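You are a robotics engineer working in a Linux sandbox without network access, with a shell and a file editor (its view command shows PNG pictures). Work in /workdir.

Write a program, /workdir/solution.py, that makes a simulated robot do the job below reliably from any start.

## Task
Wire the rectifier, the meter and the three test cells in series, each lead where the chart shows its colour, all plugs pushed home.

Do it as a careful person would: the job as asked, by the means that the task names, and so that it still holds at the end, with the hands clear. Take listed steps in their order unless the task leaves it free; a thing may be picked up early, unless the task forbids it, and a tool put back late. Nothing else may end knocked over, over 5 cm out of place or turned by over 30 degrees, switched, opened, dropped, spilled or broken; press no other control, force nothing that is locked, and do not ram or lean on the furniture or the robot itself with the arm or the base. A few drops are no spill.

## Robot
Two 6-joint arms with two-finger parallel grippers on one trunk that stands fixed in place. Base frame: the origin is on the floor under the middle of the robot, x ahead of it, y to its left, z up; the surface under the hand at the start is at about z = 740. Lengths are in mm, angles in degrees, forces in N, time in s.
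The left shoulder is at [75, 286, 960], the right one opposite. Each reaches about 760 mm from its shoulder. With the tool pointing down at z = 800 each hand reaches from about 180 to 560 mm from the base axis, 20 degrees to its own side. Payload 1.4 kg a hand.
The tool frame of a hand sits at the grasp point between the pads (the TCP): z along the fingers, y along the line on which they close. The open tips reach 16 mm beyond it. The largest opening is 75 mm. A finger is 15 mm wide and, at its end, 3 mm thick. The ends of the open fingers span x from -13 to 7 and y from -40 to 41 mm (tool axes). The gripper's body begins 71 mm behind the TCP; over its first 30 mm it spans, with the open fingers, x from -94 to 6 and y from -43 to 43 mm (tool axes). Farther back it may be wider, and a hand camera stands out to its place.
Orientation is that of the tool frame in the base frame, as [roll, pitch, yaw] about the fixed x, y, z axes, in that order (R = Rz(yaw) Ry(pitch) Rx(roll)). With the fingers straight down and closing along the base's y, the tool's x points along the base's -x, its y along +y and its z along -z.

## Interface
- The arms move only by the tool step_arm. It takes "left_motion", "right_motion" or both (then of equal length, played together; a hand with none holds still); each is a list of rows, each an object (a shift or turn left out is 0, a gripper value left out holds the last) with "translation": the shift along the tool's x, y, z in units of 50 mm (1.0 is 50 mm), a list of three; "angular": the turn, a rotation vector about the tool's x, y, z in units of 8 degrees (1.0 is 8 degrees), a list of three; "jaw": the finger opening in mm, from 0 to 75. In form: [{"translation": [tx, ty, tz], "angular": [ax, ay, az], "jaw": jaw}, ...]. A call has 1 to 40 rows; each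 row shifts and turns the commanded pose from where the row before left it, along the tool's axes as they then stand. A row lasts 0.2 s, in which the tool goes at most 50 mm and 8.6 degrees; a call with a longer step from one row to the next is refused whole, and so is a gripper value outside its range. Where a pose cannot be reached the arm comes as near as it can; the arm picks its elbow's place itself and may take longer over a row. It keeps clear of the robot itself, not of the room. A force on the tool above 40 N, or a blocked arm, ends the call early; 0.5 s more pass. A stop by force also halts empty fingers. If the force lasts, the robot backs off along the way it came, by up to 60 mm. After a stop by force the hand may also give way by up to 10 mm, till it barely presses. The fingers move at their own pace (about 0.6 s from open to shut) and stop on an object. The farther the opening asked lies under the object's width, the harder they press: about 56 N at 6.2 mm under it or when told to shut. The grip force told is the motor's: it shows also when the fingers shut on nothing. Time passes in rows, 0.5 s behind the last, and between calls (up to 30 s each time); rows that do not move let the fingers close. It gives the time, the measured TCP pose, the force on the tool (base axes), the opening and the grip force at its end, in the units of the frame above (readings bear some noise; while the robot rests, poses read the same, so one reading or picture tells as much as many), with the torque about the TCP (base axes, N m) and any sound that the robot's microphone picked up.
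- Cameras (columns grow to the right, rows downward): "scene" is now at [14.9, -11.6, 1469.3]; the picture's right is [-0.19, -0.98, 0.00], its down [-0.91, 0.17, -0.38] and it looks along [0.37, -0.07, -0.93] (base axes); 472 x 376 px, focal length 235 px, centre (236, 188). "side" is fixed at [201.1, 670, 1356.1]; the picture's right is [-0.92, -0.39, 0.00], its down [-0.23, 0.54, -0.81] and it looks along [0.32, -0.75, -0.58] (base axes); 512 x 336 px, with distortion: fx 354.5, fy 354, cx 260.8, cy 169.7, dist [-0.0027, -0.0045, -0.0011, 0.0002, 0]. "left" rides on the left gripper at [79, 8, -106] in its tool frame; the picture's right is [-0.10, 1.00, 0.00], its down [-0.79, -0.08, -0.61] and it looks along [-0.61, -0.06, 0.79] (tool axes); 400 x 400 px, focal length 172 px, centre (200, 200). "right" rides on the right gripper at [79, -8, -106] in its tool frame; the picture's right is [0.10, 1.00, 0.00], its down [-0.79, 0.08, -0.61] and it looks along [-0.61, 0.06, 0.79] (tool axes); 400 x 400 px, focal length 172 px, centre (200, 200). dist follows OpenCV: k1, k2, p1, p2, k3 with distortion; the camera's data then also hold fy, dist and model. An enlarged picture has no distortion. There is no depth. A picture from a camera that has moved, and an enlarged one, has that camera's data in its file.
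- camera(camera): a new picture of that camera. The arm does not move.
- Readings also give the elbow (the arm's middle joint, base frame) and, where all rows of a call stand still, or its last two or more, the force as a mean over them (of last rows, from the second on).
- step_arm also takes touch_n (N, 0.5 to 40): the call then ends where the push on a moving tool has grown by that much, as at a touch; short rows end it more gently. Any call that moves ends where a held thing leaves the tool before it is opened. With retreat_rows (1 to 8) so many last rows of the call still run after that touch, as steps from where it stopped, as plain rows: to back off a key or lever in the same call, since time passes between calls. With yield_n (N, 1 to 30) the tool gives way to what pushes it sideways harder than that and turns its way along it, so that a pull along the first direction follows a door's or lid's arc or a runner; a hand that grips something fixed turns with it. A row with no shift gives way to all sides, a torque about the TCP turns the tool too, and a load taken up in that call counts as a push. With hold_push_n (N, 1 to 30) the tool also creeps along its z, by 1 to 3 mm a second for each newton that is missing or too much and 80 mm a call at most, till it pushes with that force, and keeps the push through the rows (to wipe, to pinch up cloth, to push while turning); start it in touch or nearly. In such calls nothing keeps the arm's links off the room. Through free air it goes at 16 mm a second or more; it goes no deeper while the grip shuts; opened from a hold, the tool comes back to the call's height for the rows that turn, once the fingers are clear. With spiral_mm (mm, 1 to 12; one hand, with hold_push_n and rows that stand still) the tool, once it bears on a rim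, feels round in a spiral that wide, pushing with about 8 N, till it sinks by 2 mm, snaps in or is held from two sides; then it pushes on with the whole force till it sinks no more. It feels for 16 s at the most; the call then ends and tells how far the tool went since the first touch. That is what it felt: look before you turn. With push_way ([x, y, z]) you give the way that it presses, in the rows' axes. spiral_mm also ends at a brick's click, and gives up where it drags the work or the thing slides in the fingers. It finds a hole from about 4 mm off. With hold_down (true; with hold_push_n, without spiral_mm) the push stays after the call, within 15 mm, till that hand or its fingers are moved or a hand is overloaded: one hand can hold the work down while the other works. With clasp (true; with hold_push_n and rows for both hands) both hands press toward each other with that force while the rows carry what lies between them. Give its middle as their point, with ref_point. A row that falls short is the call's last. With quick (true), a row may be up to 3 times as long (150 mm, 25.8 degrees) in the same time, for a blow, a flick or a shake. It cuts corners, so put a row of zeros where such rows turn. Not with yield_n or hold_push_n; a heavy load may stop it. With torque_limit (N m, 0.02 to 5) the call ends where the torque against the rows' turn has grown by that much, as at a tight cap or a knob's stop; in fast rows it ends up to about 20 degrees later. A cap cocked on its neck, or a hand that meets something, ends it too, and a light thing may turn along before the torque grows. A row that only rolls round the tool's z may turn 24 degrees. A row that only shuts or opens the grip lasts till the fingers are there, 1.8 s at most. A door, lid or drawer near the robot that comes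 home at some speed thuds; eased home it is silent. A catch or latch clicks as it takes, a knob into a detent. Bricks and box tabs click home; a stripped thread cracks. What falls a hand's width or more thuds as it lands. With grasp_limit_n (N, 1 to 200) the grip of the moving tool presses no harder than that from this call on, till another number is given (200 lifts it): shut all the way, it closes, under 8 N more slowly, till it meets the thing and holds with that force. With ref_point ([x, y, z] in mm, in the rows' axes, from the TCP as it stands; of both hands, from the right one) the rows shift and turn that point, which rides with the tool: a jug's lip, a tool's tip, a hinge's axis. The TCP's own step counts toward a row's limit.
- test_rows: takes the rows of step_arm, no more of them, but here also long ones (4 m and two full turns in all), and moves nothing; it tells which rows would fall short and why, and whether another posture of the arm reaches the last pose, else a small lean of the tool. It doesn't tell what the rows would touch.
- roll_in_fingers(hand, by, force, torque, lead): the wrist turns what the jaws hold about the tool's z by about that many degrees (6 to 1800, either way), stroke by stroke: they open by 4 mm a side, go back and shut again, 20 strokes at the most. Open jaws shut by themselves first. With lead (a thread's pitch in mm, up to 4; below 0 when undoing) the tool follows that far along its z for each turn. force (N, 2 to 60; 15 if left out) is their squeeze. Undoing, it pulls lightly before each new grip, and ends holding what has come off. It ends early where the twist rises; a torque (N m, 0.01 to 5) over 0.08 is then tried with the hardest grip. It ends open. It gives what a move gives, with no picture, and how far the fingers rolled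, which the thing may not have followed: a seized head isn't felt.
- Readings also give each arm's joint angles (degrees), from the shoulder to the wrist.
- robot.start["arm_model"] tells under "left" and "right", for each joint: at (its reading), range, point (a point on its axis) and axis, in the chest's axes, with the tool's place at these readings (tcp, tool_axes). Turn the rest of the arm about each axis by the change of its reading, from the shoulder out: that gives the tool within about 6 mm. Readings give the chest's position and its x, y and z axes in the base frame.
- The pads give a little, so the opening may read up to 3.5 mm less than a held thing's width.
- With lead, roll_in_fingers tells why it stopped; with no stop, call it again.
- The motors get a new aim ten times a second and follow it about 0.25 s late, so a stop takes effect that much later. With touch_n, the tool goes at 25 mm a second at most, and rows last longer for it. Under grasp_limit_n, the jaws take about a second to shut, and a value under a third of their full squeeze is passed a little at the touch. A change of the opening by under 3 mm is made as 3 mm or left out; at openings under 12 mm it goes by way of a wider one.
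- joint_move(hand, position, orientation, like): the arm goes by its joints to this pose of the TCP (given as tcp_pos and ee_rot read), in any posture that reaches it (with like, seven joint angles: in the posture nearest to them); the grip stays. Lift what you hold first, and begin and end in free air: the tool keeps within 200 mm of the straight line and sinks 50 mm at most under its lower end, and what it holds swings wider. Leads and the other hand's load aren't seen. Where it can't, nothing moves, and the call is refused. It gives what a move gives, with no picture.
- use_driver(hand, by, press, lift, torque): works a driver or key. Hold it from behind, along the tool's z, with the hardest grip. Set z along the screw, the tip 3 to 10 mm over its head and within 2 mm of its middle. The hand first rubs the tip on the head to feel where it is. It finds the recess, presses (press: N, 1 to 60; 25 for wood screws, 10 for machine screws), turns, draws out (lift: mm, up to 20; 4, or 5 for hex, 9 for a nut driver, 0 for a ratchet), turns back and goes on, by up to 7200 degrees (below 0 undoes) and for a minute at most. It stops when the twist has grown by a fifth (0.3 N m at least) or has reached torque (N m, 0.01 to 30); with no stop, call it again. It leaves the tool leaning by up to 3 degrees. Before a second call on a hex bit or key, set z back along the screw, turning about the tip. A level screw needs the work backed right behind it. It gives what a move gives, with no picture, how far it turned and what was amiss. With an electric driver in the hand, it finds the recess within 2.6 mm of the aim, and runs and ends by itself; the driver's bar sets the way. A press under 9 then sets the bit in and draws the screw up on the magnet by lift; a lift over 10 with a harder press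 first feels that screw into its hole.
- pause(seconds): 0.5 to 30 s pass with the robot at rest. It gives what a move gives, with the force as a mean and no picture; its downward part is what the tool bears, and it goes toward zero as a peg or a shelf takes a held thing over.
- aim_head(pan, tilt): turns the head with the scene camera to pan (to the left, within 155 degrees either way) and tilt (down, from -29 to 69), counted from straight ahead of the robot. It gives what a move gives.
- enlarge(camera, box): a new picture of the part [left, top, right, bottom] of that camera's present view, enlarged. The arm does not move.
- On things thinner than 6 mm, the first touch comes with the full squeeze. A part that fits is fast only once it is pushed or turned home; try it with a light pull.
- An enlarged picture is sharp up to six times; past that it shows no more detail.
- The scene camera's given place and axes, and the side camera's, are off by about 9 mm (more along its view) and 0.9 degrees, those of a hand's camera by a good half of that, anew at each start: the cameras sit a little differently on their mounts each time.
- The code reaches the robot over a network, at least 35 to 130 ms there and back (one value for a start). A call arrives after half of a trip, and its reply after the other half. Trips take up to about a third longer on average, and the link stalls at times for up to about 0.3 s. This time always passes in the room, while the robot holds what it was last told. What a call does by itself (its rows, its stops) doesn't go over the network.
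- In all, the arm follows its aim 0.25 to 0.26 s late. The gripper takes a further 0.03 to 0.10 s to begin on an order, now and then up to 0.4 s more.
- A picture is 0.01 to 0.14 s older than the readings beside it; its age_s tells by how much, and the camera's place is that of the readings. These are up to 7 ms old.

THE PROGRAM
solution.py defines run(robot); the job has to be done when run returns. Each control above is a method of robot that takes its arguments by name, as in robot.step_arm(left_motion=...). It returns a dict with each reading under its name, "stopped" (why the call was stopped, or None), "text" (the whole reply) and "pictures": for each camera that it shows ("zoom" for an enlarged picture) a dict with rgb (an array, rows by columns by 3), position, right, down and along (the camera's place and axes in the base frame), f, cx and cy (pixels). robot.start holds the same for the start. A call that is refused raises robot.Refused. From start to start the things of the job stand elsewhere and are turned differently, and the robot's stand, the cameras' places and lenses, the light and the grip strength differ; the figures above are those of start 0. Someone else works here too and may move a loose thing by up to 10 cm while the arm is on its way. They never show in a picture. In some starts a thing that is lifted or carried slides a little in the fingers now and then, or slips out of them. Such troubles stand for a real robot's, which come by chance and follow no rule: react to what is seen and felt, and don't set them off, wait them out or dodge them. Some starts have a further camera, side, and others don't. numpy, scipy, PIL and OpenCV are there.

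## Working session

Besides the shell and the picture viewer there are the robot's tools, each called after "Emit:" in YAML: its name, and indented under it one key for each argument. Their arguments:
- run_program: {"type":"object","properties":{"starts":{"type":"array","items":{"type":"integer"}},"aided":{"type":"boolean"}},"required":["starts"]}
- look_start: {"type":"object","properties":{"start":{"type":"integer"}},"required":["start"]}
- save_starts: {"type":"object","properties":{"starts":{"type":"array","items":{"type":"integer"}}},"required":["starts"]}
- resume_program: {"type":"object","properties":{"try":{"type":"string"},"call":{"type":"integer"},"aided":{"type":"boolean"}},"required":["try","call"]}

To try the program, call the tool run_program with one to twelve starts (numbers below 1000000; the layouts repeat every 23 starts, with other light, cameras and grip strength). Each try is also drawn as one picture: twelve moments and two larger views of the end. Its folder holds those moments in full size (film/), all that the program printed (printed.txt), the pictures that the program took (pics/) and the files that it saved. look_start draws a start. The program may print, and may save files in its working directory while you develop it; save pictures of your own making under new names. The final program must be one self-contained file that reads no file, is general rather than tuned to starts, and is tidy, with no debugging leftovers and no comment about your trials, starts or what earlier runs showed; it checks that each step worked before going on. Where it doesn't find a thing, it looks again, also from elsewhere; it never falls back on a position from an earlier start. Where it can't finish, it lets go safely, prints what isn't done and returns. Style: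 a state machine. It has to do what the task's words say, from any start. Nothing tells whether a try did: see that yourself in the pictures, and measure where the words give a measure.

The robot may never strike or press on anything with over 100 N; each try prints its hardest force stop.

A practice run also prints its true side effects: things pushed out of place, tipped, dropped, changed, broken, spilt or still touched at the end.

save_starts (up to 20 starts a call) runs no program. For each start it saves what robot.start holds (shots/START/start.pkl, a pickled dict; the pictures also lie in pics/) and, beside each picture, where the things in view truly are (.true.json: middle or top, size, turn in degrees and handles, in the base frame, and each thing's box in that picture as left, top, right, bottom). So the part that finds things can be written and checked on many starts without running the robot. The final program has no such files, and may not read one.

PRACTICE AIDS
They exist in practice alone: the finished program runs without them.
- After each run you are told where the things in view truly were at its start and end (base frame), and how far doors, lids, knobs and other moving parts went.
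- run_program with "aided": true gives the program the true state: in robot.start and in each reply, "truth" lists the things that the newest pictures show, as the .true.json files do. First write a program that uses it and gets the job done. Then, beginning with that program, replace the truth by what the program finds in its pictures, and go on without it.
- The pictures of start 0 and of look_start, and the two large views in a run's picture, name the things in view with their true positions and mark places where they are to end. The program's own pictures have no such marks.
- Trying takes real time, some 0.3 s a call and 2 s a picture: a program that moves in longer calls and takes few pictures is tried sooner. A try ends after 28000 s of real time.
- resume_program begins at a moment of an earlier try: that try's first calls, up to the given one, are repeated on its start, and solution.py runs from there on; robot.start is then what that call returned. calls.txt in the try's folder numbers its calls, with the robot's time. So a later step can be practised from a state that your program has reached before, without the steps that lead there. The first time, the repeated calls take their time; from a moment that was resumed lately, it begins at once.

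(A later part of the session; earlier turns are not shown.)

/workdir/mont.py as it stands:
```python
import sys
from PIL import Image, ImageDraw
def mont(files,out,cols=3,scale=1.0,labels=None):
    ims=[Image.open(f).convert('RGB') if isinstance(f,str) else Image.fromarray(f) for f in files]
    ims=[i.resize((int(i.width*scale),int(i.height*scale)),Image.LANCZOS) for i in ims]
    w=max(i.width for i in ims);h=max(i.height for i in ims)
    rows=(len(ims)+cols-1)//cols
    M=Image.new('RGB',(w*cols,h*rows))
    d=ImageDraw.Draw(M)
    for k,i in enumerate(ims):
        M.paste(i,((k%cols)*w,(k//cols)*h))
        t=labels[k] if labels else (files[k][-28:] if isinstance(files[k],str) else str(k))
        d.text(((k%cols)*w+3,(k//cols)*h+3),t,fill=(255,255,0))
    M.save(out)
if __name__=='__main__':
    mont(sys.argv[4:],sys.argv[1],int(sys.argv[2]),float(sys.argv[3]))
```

View /workdir/v/a.png

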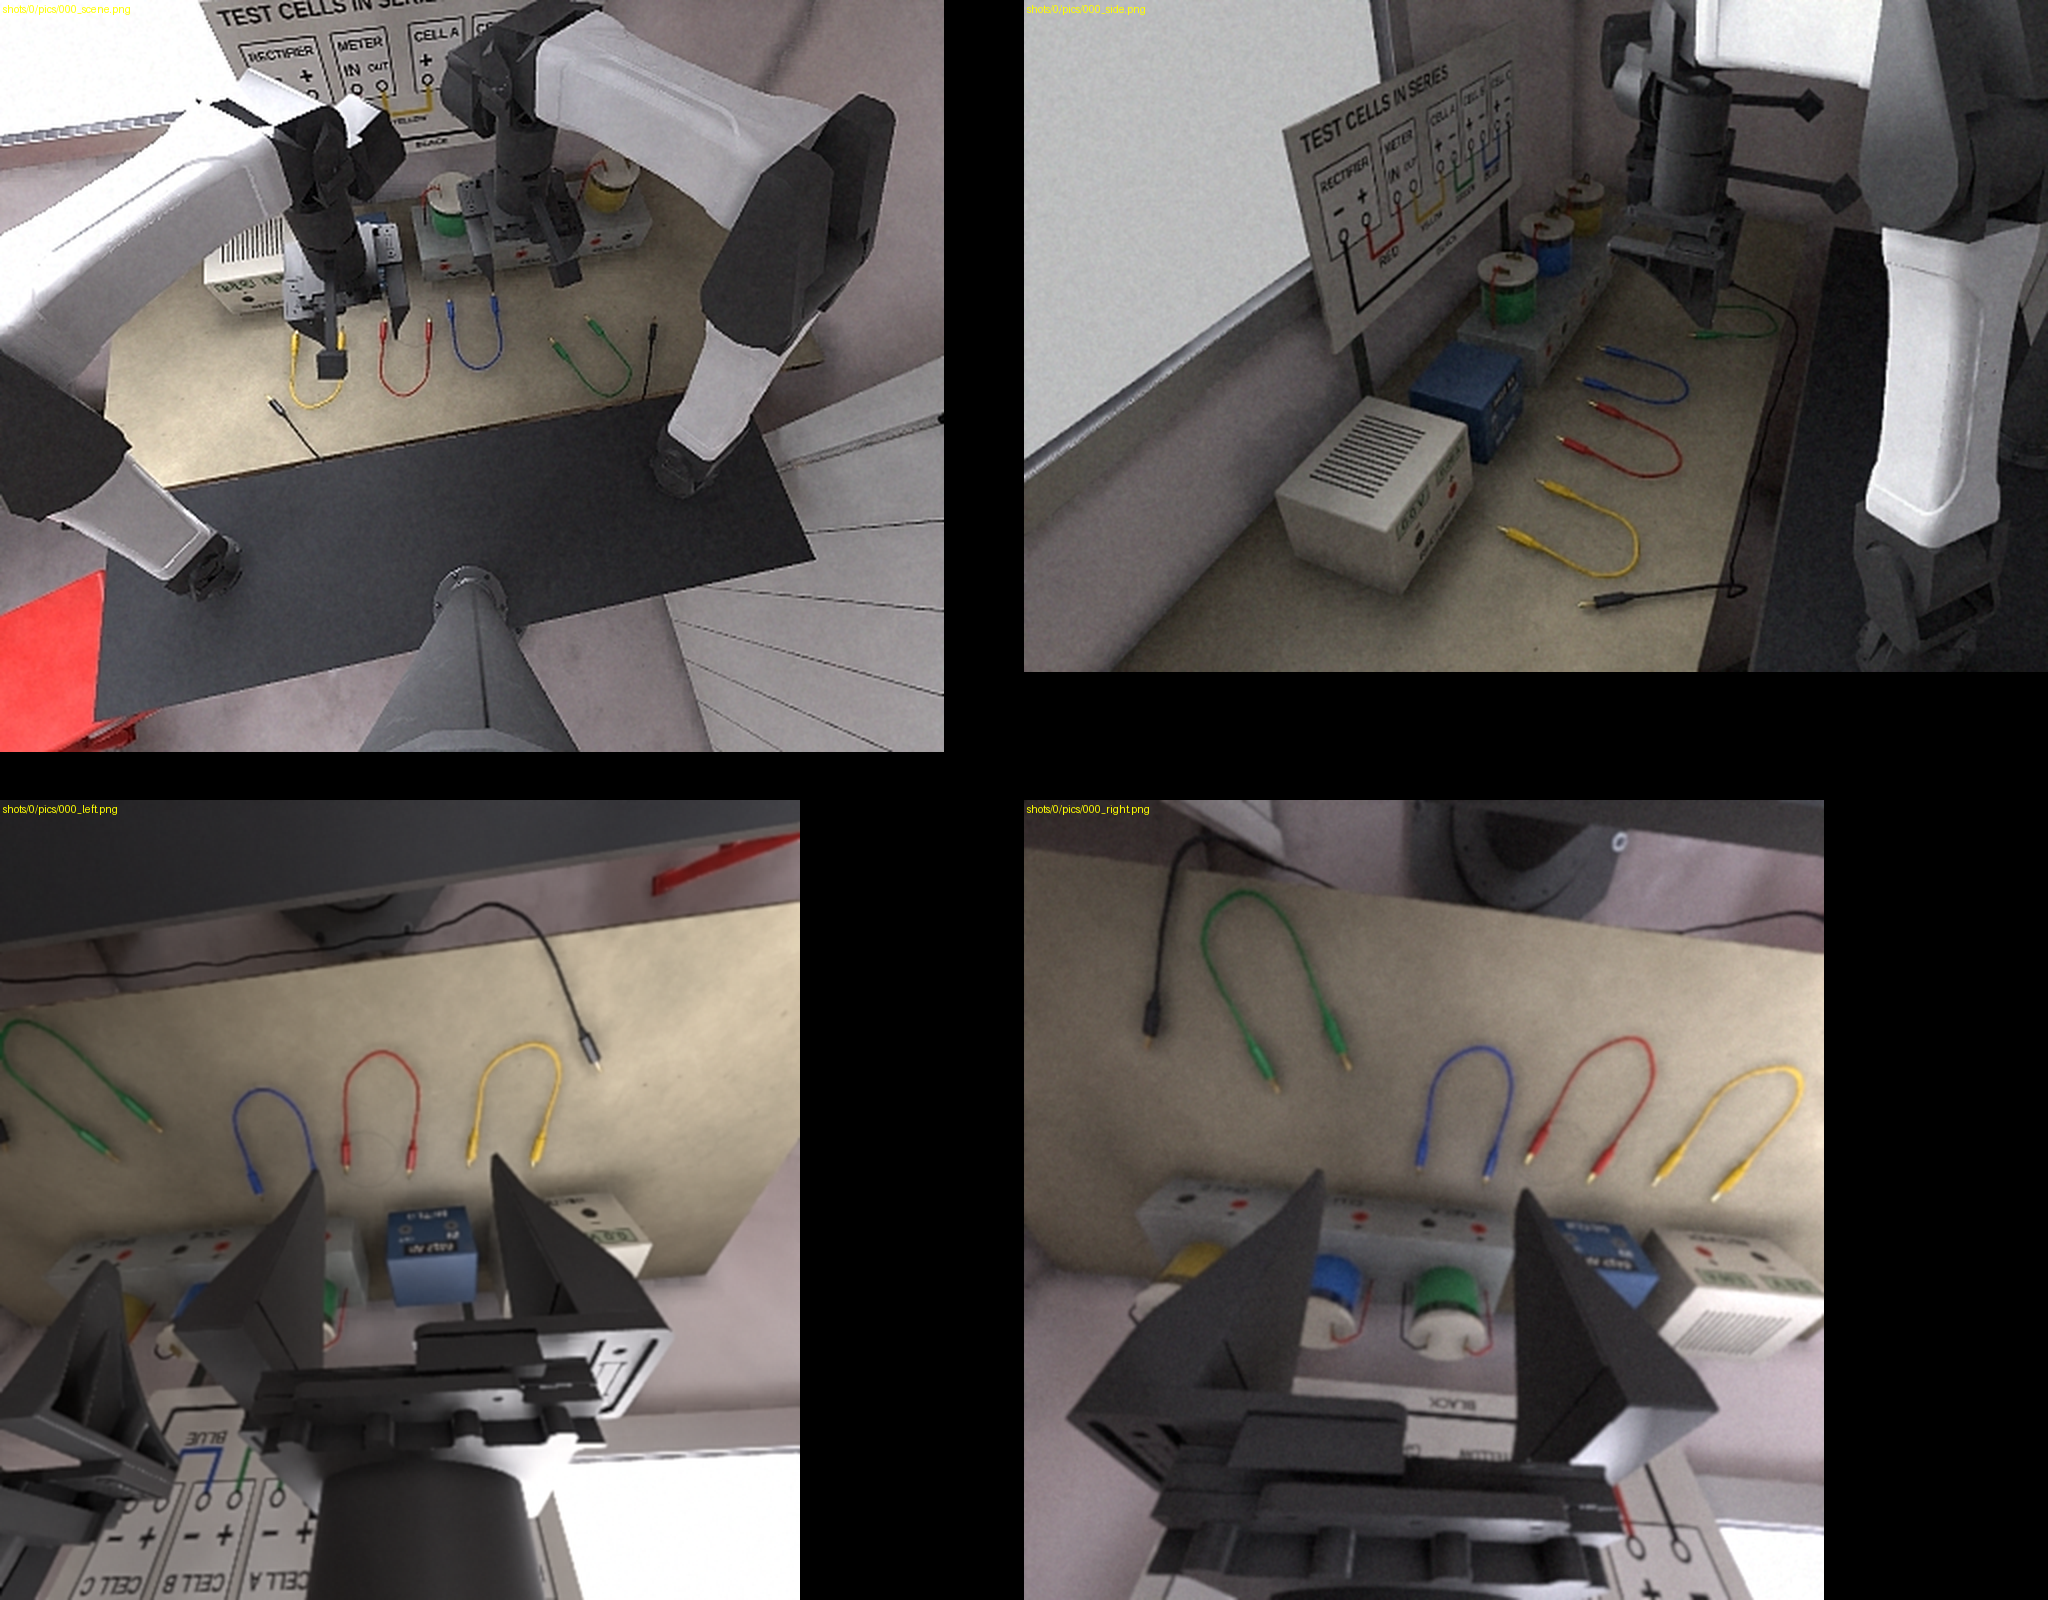

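View /workdir/v/c.png

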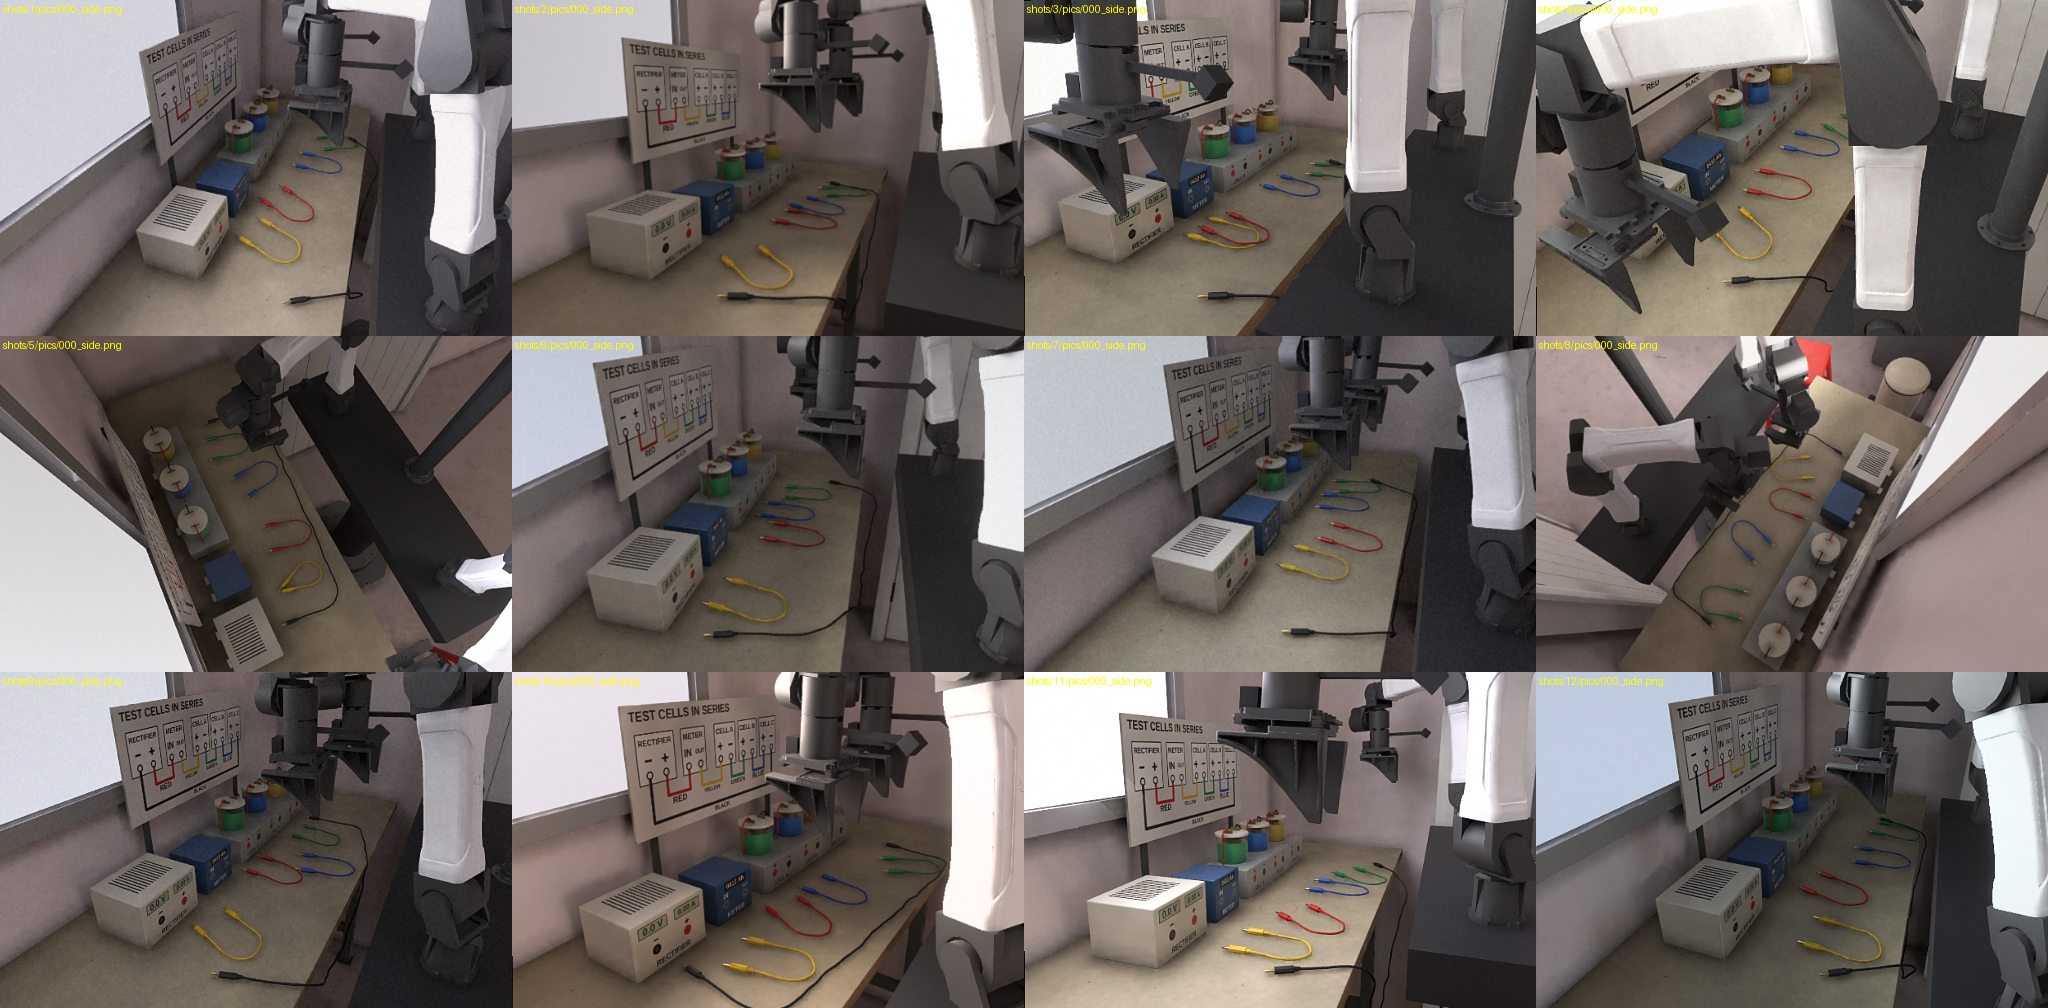

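```bash
cd /workdir; python3 mont.py v/c.png 4 1 shots/{13,14,15,16,17,18,19,20,21,22,23,24}/pics/000_side.png
python3 - <<'E'
import json,glob,collections,pickle
import numpy as np
import matplotlib
E
python3 - <<'E'
import json,glob,collections,pickle
import numpy as np
for s in range(25):
    T=json.load(open(f'shots/{s}/pics/000_scene.true.json'))['things']
    st=pickle.load(open(f'shots/{s}/start.pkl','rb'))
    print(s,st['left_tcp_pos'],st['right_tcp_pos'],st['head pan, tilt'],list(st['pictures']),st['pictures']['scene']['f'],st['pictures']['left']['f'],st['pictures']['scene']['position'],st['chest position'])
    print('   ',' | '.join('%s %d %d %d y%d t%d'%(t['name'][:3],*t['centre'],t['yaw'],t['tilt']) for t in T if 'plug' in t['name']))
E
pip list 2>/dev/null
```

```text
0 [264.5, 66.0, 1000.4] [306.5, -132.4, 999.9] [-10.8, 67.8] ['scene', 'right', 'left', 'side'] 234.7 172.4 [  14.9  -11.6 1469.3] [0.2, 0.0, 960.0]
    red 408 66 746 y-101 t90 | red 392 -12 746 y-101 t90 | yel 413 220 746 y-98 t90 | yel 401 141 746 y-98 t90 | gre 310 -228 746 y-66 t90 | gre 342 -301 746 y-66 t90 | blu 426 -57 746 y-94 t90 | blu 422 -137 746 y-94 t90 | bla 313 -400 746 y-117 t90 | bla 301 259 746 y-56 t90
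1 [267.1, 61.3, 1022.6] [324.3, -228.9, 999.7] [-14.7, 68.9] ['scene', 'right', 'left', 'side'] 205.5 172.4 [  15.4  -16.1 1460.1] [0.1, 0.0, 960.1]
    red 438 2 746 y-119 t90 | red 399 -68 746 y-119 t90 | yel 440 152 746 y-110 t90 | yel 412 76 746 y-110 t90 | gre 322 -329 746 y-61 t90 | gre 361 -399 746 y-62 t90 | blu 389 -196 746 y-93 t90 | blu 385 -276 746 y-93 t90 | bla 253 -425 746 y-131 t89 | bla 291 266 746 y-61 t90
2 [303.3, 142.7, 1000.1] [295.9, -157.0, 1000.2] [-7.6, 64.1] ['scene', 'right', 'left', 'side'] 199.2 172.4 [  20.8   -9.  1473.5] [0.1, -0.2, 960.0]
    red 431 8 746 y-91 t90 | red 430 -72 746 y-91 t90 | yel 453 228 746 y-124 t90 | yel 408 161 746 y-124 t90 | gre 369 -240 746 y-64 t90 | gre 404 -312 746 y-64 t90 | blu 439 -114 746 y-106 t90 | blu 416 -191 746 y-106 t90 | bla 391 -368 746 y-109 t89 | bla 386 323 746 y-69 t90
3 [287.3, 428.3, 996.6] [289.0, -160.7, 1000.1] [-0.1, 61.8] ['scene', 'right', 'left', 'side'] 202.4 172.4 [ 2.4500e+01 -1.0000e-01  1.4762e+03] [0.2, -0.1, 960.2]
    red 467 110 746 y-102 t90 | red 449 31 746 y-102 t90 | yel 471 146 746 y-89 t90 | yel 473 66 746 y-88 t90 | gre 385 -273 746 y-76 t90 | gre 404 -351 746 y-76 t90 | blu 460 -142 746 y-97 t90 | blu 450 -222 746 y-97 t90 | bla 376 -386 746 y-104 t90 | bla 324 283 746 y-61 t90
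4 [297.8, 399.6, 998.9] [292.0, -265.8, 999.8] [-19.5, 66.8] ['scene', 'right', 'left', 'side'] 214.3 172.4 [  13.8  -21.2 1470.4] [0.1, 0.1, 960.3]
    red 459 -38 746 y-81 t90 | red 472 -117 746 y-81 t90 | yel 470 104 746 y-114 t90 | yel 438 31 746 y-114 t90 | gre 416 -373 746 y-112 t90 | gre 386 -447 746 y-112 t90 | blu 466 -231 746 y-85 t90 | blu 474 -311 746 y-85 t90 | bla 361 -463 746 y-117 t90 | bla 353 194 746 y-58 t90
5 [285.6, 426.9, 997.5] [320.8, -231.0, 1000.2] [-24.4, 62.8] ['scene', 'right', 'left', 'side'] 191.9 172.4 [  17.   -28.6 1475. ] [0.0, 0.1, 960.2]
    red 426 8 746 y-103 t90 | red 408 -70 746 y-103 t90 | yel 453 131 746 y-102 t90 | yel 448 110 746 y-65 t90 | gre 468 -355 746 y-101 t90 | gre 453 -434 746 y-101 t90 | blu 412 -189 746 y-80 t90 | blu 426 -268 746 y-80 t90 | bla 425 -497 746 y-95 t90 | bla 482 215 746 y-95 t90
6 [263.1, 79.6, 1000.2] [343.8, -252.4, 999.8] [-14.6, 65.8] ['scene', 'right', 'left', 'side'] 245.2 172.4 [  16.8  -16.4 1471.5] [0.1, 0.1, 960.1]
    red 451 -50 746 y-94 t90 | red 446 -130 746 y-94 t90 | yel 484 202 746 y-98 t90 | yel 473 123 746 y-98 t90 | gre 451 -289 746 y-80 t90 | gre 465 -368 746 y-80 t90 | blu 489 -162 746 y-88 t90 | blu 491 -242 746 y-88 t90 | bla 343 -438 746 y-107 t90 | bla 449 263 746 y-71 t90
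7 [310.9, 120.3, 1000.3] [307.2, -129.3, 1000.1] [-9.9, 64.9] ['scene', 'right', 'left', 'side'] 193.7 172.4 [  19.3  -11.4 1472.5] [0.3, 0.1, 959.9]
    red 377 26 746 y-98 t90 | red 366 -53 746 y-98 t90 | yel 423 158 746 y-93 t90 | yel 419 78 746 y-93 t90 | gre 402 -257 746 y-70 t90 | gre 429 -333 746 y-70 t90 | blu 427 -138 746 y-82 t90 | blu 439 -217 746 y-82 t90 | bla 324 -370 746 y-117 t90 | bla 344 320 746 y-71 t90
8 [307.5, 124.3, 1003.5] [255.4, -99.1, 1020.5] [-14.1, 61.4] ['scene', 'right', 'left', 'side'] 185.5 172.4 [  23.   -17.3 1476.8] [-0.1, -0.0, 959.8]
    red 423 68 746 y-79 t90 | red 438 -11 746 y-79 t90 | yel 345 193 746 y-57 t90 | yel 390 126 746 y-56 t90 | gre 397 -312 746 y-69 t90 | gre 425 -387 746 y-69 t90 | blu 388 -134 746 y-105 t90 | blu 368 -211 746 y-105 t90 | bla 361 -438 746 y-96 t90 | bla 441 272 746 y-96 t90
9 [303.1, 137.3, 1000.4] [263.7, -82.1, 1000.1] [-2.7, 62.2] ['scene', 'right', 'left', 'side'] 203.5 172.4 [  24.    -3.3 1475.7] [-0.0, 0.1, 960.0]
    red 500 54 746 y-92 t90 | red 498 -26 746 y-92 t90 | yel 485 295 746 y-110 t90 | yel 458 219 746 y-110 t90 | gre 474 -184 746 y-97 t90 | gre 465 -264 746 y-97 t90 | blu 379 -15 746 y-79 t90 | blu 404 -90 746 y-76 t90 | bla 478 -337 746 y-85 t90 | bla 378 367 746 y-72 t90
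10 [302.5, 135.1, 1000.5] [312.8, -119.5, 999.9] [-5.8, 59.3] ['scene', 'right', 'left', 'side'] 179.7 172.4 [  27.6   -7.6 1479.4] [0.0, -0.1, 959.9]
    red 489 34 746 y-113 t90 | red 458 -40 746 y-113 t90 | yel 433 215 746 y-75 t90 | yel 453 138 746 y-75 t90 | gre 345 -285 746 y-60 t90 | gre 385 -354 746 y-60 t90 | blu 473 -88 746 y-95 t90 | blu 466 -168 746 y-95 t90 | bla 411 -448 746 y-96 t90 | bla 489 263 746 y-96 t90
11 [250.1, 475.9, 1027.8] [271.3, -448.9, 998.3] [-12.0, 68.8] ['scene', 'right', 'left', 'side'] 195.8 172.4 [  13.2  -12.5 1468.2] [-0.0, 0.2, 960.1]
    red 426 113 746 y-125 t90 | red 381 47 746 y-125 t90 | yel 450 284 746 y-90 t90 | yel 450 204 746 y-90 t90 | gre 387 -226 746 y-124 t90 | gre 342 -292 746 y-124 t90 | blu 412 -73 746 y-91 t90 | blu 411 -153 746 y-91 t90 | bla 301 -359 746 y-136 t90 | bla 353 327 746 y-61 t90
12 [271.9, 21.6, 1000.9] [306.8, -249.0, 1000.0] [-15.0, 65.5] ['scene', 'right', 'left', 'side'] 211.4 172.4 [  17.2  -17.  1471.9] [-0.1, 0.1, 960.1]
    red 421 -19 746 y-103 t90 | red 403 -97 746 y-103 t90 | yel 360 147 746 y-94 t90 | yel 354 68 746 y-94 t90 | gre 326 -380 746 y-96 t90 | gre 319 -459 746 y-97 t90 | blu 336 -187 746 y-86 t90 | blu 342 -267 746 y-86 t90 | bla 318 -487 746 y-112 t90 | bla 301 196 746 y-59 t90
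13 [309.9, 124.0, 1000.3] [299.3, -147.9, 999.9] [-3.4, 60.5] ['scene', 'right', 'left', 'side'] 228.5 172.4 [  26.2   -4.4 1477.8] [-0.0, -0.1, 959.9]
    red 430 67 746 y-58 t90 | red 473 -1 746 y-58 t90 | yel 441 226 746 y-122 t90 | yel 400 158 746 y-122 t90 | gre 408 -250 746 y-86 t90 | gre 413 -330 746 y-86 t90 | blu 392 -97 746 y-108 t90 | blu 368 -173 746 y-107 t90 | bla 394 -402 746 y-97 t90 | bla 482 307 746 y-97 t90
14 [284.3, 425.9, 999.3] [318.0, -233.3, 1000.3] [-17.1, 65.9] ['scene', 'right', 'left', 'side'] 225.3 172.4 [  16.   -19.  1471.4] [0.0, -0.1, 960.1]
    red 397 -8 746 y-88 t90 | red 401 -88 746 y-88 t90 | yel 464 106 746 y-116 t90 | yel 429 34 746 y-116 t90 | gre 450 -335 746 y-61 t90 | gre 488 -405 746 y-61 t90 | blu 434 -162 746 y-117 t90 | blu 398 -233 746 y-116 t90 | bla 484 -466 746 y-81 t90 | bla 373 237 746 y-80 t90
15 [304.3, 137.4, 1000.3] [296.8, -155.6, 999.8] [-9.5, 64.6] ['scene', 'right', 'left', 'side'] 224.3 172.4 [  19.7  -11.  1472.8] [-0.1, -0.0, 960.1]
    red 358 78 746 y-58 t90 | red 401 11 746 y-58 t90 | yel 495 113 746 y-90 t90 | yel 496 33 746 y-90 t90 | gre 492 -316 746 y-100 t90 | gre 478 -395 746 y-100 t90 | blu 405 -123 746 y-67 t90 | blu 437 -197 746 y-66 t90 | bla 376 -398 746 y-112 t90 | bla 343 271 746 y-69 t90
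16 [261.3, 82.6, 1000.2] [297.6, -151.5, 1028.0] [-4.0, 60.4] ['scene', 'right', 'left', 'side'] 226.2 172.4 [  26.4   -5.1 1478. ] [-0.1, 0.2, 960.2]
    red 444 81 746 y-84 t90 | red 453 2 746 y-84 t90 | yel 498 319 746 y-101 t90 | yel 482 240 746 y-101 t90 | gre 387 -233 746 y-118 t90 | gre 369 -290 746 y-107 t89 | blu 410 -92 746 y-90 t90 | blu 410 -172 746 y-90 t90 | bla 480 -392 746 y-83 t90 | bla 395 318 746 y-83 t90
17 [298.0, 401.2, 997.9] [289.5, -268.8, 1034.4] [-15.7, 64.3] ['scene', 'right', 'left', 'side'] 222.8 172.4 [  18.6  -18.1 1473.2] [0.0, 0.0, 960.0]
    red 467 -35 746 y-103 t90 | red 449 -113 746 y-103 t90 | yel 400 156 746 y-74 t90 | yel 423 82 746 y-75 t90 | gre 484 -347 746 y-111 t90 | gre 455 -421 746 y-111 t90 | blu 432 -166 746 y-105 t90 | blu 413 -244 746 y-103 t90 | bla 465 -526 746 y-91 t90 | bla 482 189 746 y-91 t90
18 [254.3, 96.6, 1001.3] [256.7, -96.7, 1021.4] [-3.0, 63.8] ['scene', 'right', 'left', 'side'] 241.3 172.4 [  21.8   -3.6 1473.9] [-0.2, -0.1, 960.0]
    red 308 72 746 y-59 t90 | red 350 7 746 y-59 t90 | yel 378 202 746 y-71 t90 | yel 404 126 746 y-71 t90 | gre 364 -247 746 y-64 t90 | gre 399 -319 746 y-64 t90 | blu 374 -67 746 y-107 t90 | blu 349 -142 746 y-104 t90 | bla 319 -376 746 y-113 t90 | bla 391 332 746 y-74 t90
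19 [302.5, 139.8, 1000.4] [273.1, -450.0, 999.1] [5.9, 58.5] ['scene', 'right', 'left', 'side'] 233.0 172.4 [  28.5    7.7 1480.3] [0.0, 0.1, 960.0]
    red 365 143 746 y-68 t90 | red 392 68 746 y-69 t90 | yel 454 211 746 y-85 t90 | yel 461 131 746 y-85 t90 | gre 427 -203 746 y-84 t90 | gre 436 -283 746 y-84 t90 | blu 395 -82 746 y-103 t90 | blu 383 -158 746 y-100 t90 | bla 478 -334 746 y-88 t90 | bla 451 381 746 y-88 t90
20 [297.9, 399.1, 997.3] [300.6, -255.2, 999.8] [-14.9, 56.0] ['scene', 'right', 'left', 'side'] 185.9 172.4 [  29.6  -20.1 1483.8] [-0.1, 0.1, 960.1]
    red 468 -70 746 y-116 t90 | red 432 -141 746 y-116 t90 | yel 473 52 746 y-94 t90 | yel 468 -27 746 y-94 t90 | gre 451 -415 746 y-121 t90 | gre 410 -484 746 y-121 t90 | blu 425 -227 746 y-60 t90 | blu 465 -296 746 y-60 t90 | bla 446 -528 746 y-92 t90 | bla 478 186 746 y-93 t90
21 [298.4, 401.4, 998.5] [316.6, -240.1, 999.9] [-19.9, 65.5] ['scene', 'right', 'left', 'side'] 209.9 172.4 [  15.5  -22.3 1471.8] [0.1, 0.2, 960.0]
    red 477 -22 746 y-109 t90 | red 451 -98 746 y-109 t90 | yel 463 98 746 y-108 t90 | yel 438 22 746 y-108 t90 | gre 469 -407 746 y-77 t90 | gre 488 -485 746 y-77 t90 | blu 372 -202 746 y-111 t90 | blu 349 -277 746 y-111 t90 | bla 460 -536 746 y-85 t90 | bla 398 175 746 y-85 t90
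22 [309.1, 124.0, 1000.6] [310.5, -119.5, 1000.3] [-6.8, 63.7] ['scene', 'right', 'left', 'side'] 227.7 172.4 [  21.4   -8.1 1473.9] [-0.0, -0.2, 960.0]
    red 395 116 746 y-60 t90 | red 435 47 746 y-60 t90 | yel 441 277 746 y-103 t90 | yel 423 199 746 y-103 t90 | gre 404 -248 746 y-95 t90 | gre 396 -328 746 y-95 t90 | blu 314 -33 746 y-72 t88 | blu 332 -110 746 y-72 t89 | bla 444 -393 746 y-87 t90 | bla 407 321 746 y-87 t90
23 [264.2, 74.7, 999.7] [249.8, -109.7, 1030.1] [-11.8, 67.5] ['scene', 'right', 'left', 'side'] 230.5 172.4 [  15.1  -12.8 1469.6] [-0.0, 0.1, 960.0]
    red 408 66 746 y-101 t90 | red 392 -12 746 y-101 t90 | yel 413 220 746 y-98 t90 | yel 401 141 746 y-98 t90 | gre 310 -228 746 y-66 t90 | gre 342 -301 746 y-66 t90 | blu 426 -57 746 y-94 t90 | blu 422 -137 746 y-94 t90 | bla 313 -400 746 y-117 t90 | bla 301 259 746 y-56 t90
24 [270.2, 46.1, 1000.5] [313.2, -243.9, 999.7] [-11.9, 64.9] ['scene', 'right', 'left', 'side'] 178.5 172.4 [  18.8  -13.6 1472.5] [0.1, 0.0, 960.1]
    red 438 2 746 y-119 t90 | red 399 -68 746 y-119 t90 | yel 440 152 746 y-110 t90 | yel 412 76 746 y-110 t90 | gre 322 -329 746 y-61 t90 | gre 361 -399 746 y-62 t90 | blu 389 -196 746 y-93 t90 | blu 385 -276 746 y-93 t90 | bla 253 -425 746 y-131 t89 | bla 291 266 746 y-61 t90Traceback (most recent call last):
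  File "<stdin>", line 3, in <module>
ModuleNotFoundError: No module named 'matplotlib'
```

View /workdir/v/c.png

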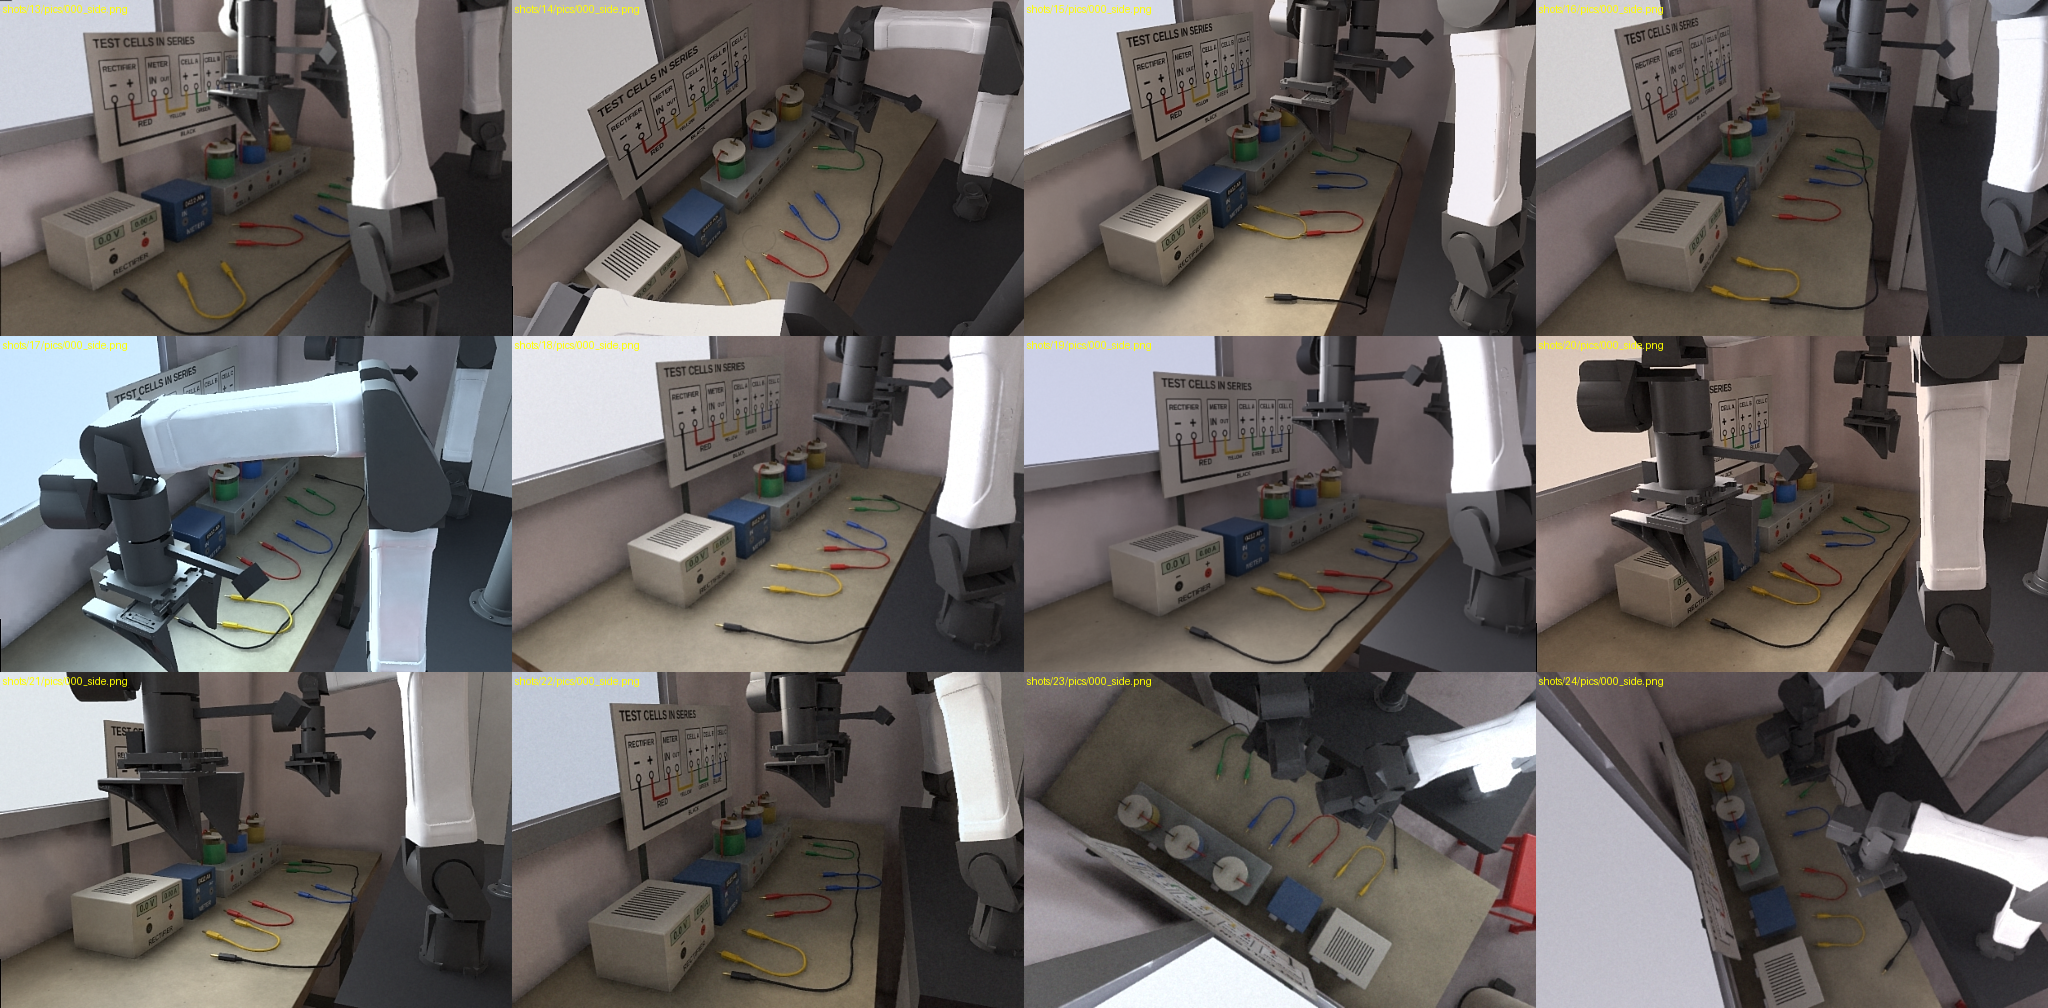

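View /workdir/v/b.png

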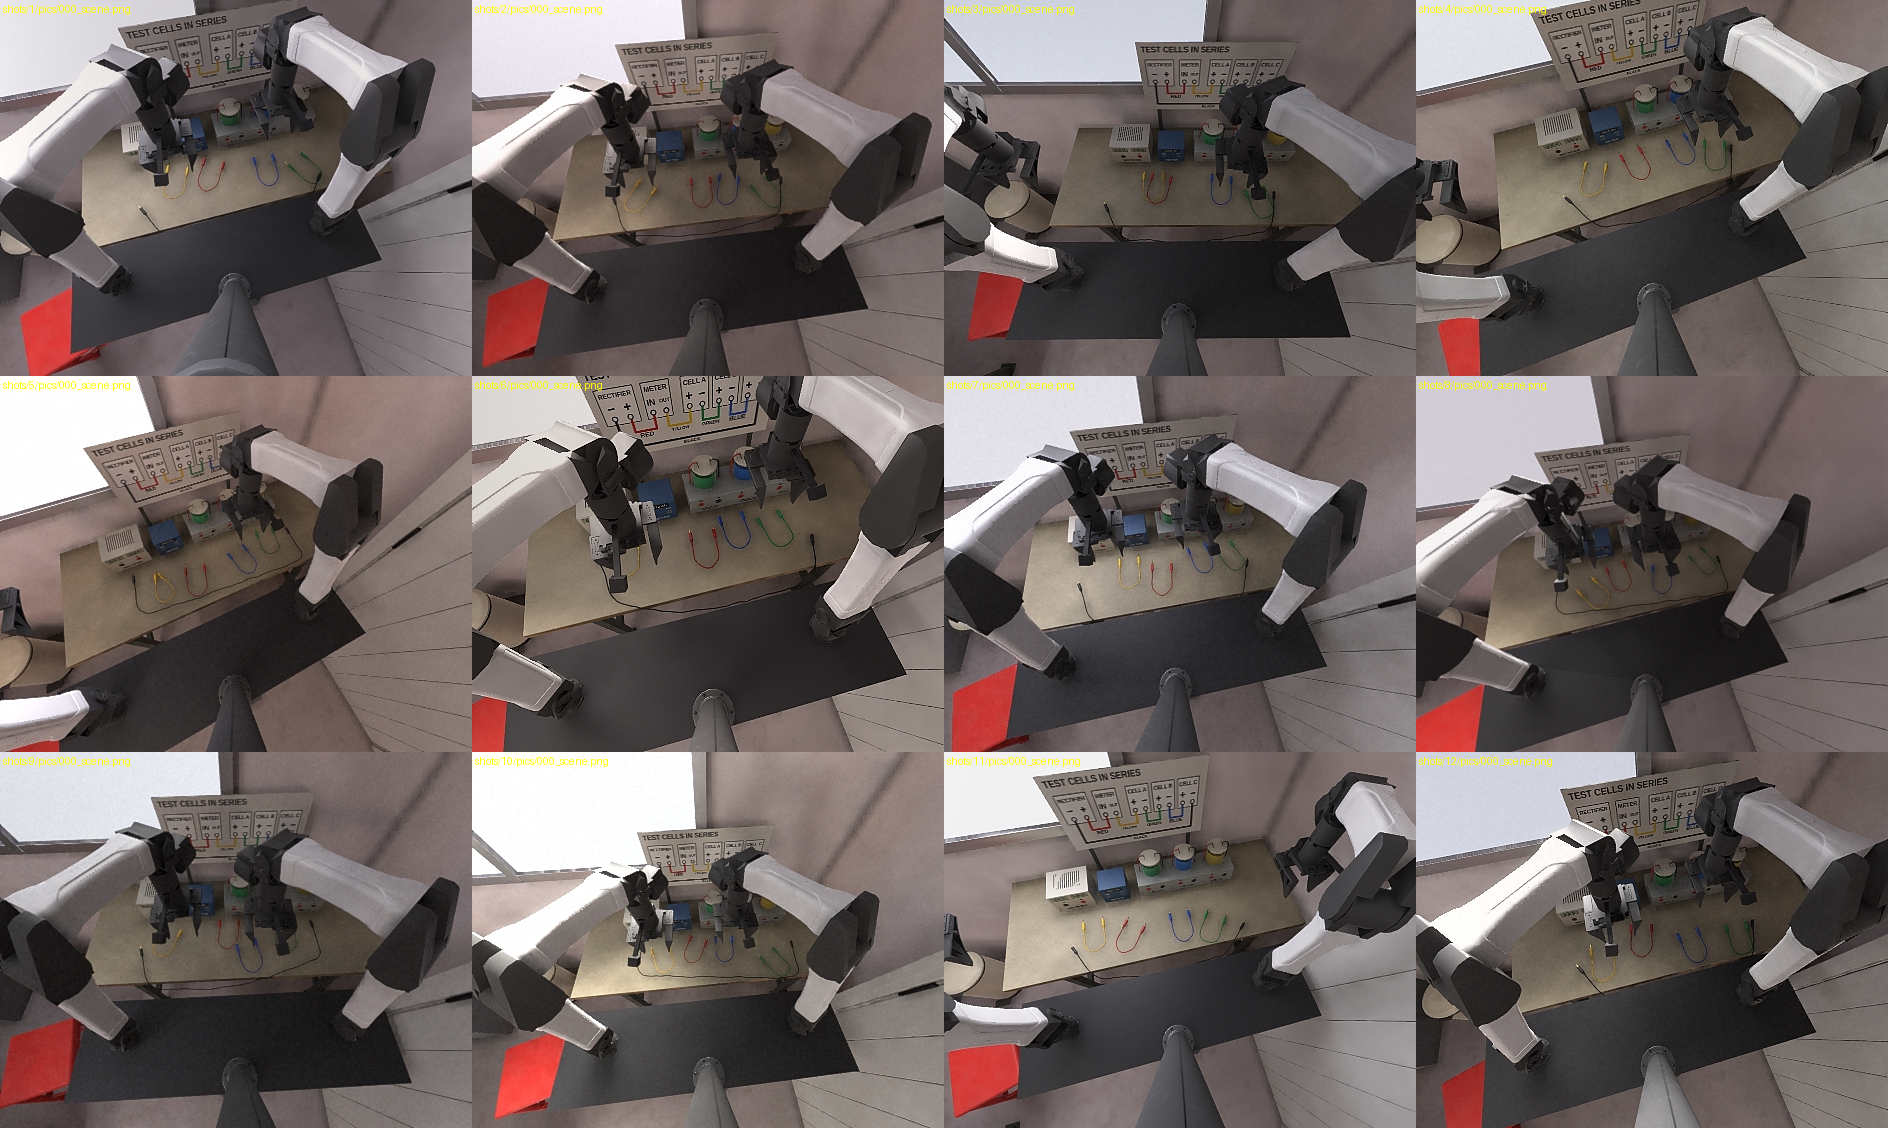

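```bash
cd /workdir; cat > base.py <<'E'
import numpy as np, cv2, time, json, pickle
from scipy.spatial.transform import Rotation as Rot
np.set_printoptions(precision=1,suppress=True,linewidth=200)
def rpy(a): return Rot.from_euler('xyz',a,degrees=True).as_matrix()
def toolR(yaw,tilt):
    return Rot.from_euler('z',yaw,degrees=True).as_matrix()@Rot.from_euler('y',-tilt,degrees=True).as_matrix()@np.diag([-1.,1,-1])
class Arm:
    def __init__(s,robot,name):
        s.robot=robot;s.n=name;s.r=robot.start
        s.p,s.R=s.meas()
    def meas(s):
        return np.array(s.r[s.n+'_tcp_pos']),rpy(s.r[s.n+'_ee_rot'])
    def rows(s,p,R,step=30,jaw=None):
        p=np.array(p,float)
        rv=Rot.from_matrix(s.R.T@R).as_rotvec()
        n=int(max(1,np.ceil(np.linalg.norm(p-s.p)/step),np.ceil(np.degrees(np.linalg.norm(rv))/7)))
        out=[];Rk=s.R
        for k in range(n):
            row={'translation':list(Rk.T@(p-s.p)/n/50),'angular':list(np.degrees(rv)/n/8)}
            if jaw is not None: row['jaw']=jaw
            out.append(row);Rk=Rk@Rot.from_rotvec(rv/n).as_matrix()
        return out
    def go(s,p,R=None,step=30,jaw=None,**kw):
        R=s.R if R is None else R
        t=time.time()
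        s.r=s.robot.step_arm(**{s.n+'_motion':s.rows(p,R,step,jaw)},**kw)
        s.p=np.array(p,float);s.R=R
        s.show(time.time()-t)
        return s.r
    def show(s,t=0):
        mp,mR=s.meas()
        print(s.n,'t',s.r['time'],'cmd',s.p,'err',mp-s.p,'rerr',np.degrees(Rot.from_matrix(mR@s.R.T).as_rotvec()),'F',s.r[s.n+'_ft_force'],'w',s.r[s.n+'_gripper_width'],s.r[s.n+'_finger_force'],'J',s.r[s.n+'_joint angles'],'stop',s.r['stopped'],list(s.r.get('pictures',{})),'%.1fs'%t)
E
cat base.py > solution.py; cat >> solution.py <<'E'
def run(robot):
    L=Arm(robot,'left');R=Arm(robot,'right')
    L.go([280,430,1000]); print(L.r['text'])
    R.go([280,-430,1000])
    R.go(R.p);R.go(R.p)
    t=time.time();r=robot.camera(camera='scene');print(time.time()-t,r['text'])
    t=time.time();r=robot.enlarge(camera='scene',box=[90,70,250,190]);print(time.time()-t,r['text'],{k:(v if k!='rgb' else v.shape) for k,v in r['pictures']['zoom'].items()})
    r=robot.enlarge(camera='scene',box=[200,70,360,190])
    r=robot.enlarge(camera='scene',box=[100,120,178,180]);print({k:(v if k!='rgb' else v.shape) for k,v in r['pictures']['zoom'].items()})
    r=robot.enlarge(camera='scene',box=[90,0,330,100]);print({k:(v if k!='rgb' else v.shape) for k,v in r['pictures']['zoom'].items()})
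    L.go([380,200,900],toolR(0,35))
    L.go([420,180,820],toolR(0,35))
    r=robot.enlarge(camera='left',box=[100,100,300,300]);print({k:(v if k!='rgb' else v.shape) for k,v in r['pictures']['zoom'].items()})
    r=robot.enlarge(camera='left',box=[167,167,233,233]);print({k:(v if k!='rgb' else v.shape) for k,v in r['pictures']['zoom'].items()})
    r=robot.enlarge(camera='left',box=[0,0,400,400]);print({k:(v if k!='rgb' else v.shape) for k,v in r['pictures']['zoom'].items()})
    L.go([420,70,820],toolR(0,35))
    r=robot.enlarge(camera='left',box=[100,100,300,300])
    L.go([420,70,820],toolR(0,35),jaw=11)
    r=robot.enlarge(camera='left',box=[100,100,300,300])
    r=robot.enlarge(camera='side',box=[150,100,400,300])
    L.go([300,330,900],toolR(0,35))
    R.go([380,-200,900],toolR(0,35))
    R.go([420,-130,820],toolR(0,35))
    r=robot.enlarge(camera='right',box=[100,100,300,300])
    R.go([420,-250,820],toolR(0,35))
    r=robot.enlarge(camera='right',box=[100,100,300,300])
    R.go([400,-60,800],toolR(0,10))
    r=robot.enlarge(camera='right',box=[150,130,250,230])
E
```

```text
(no output)
```

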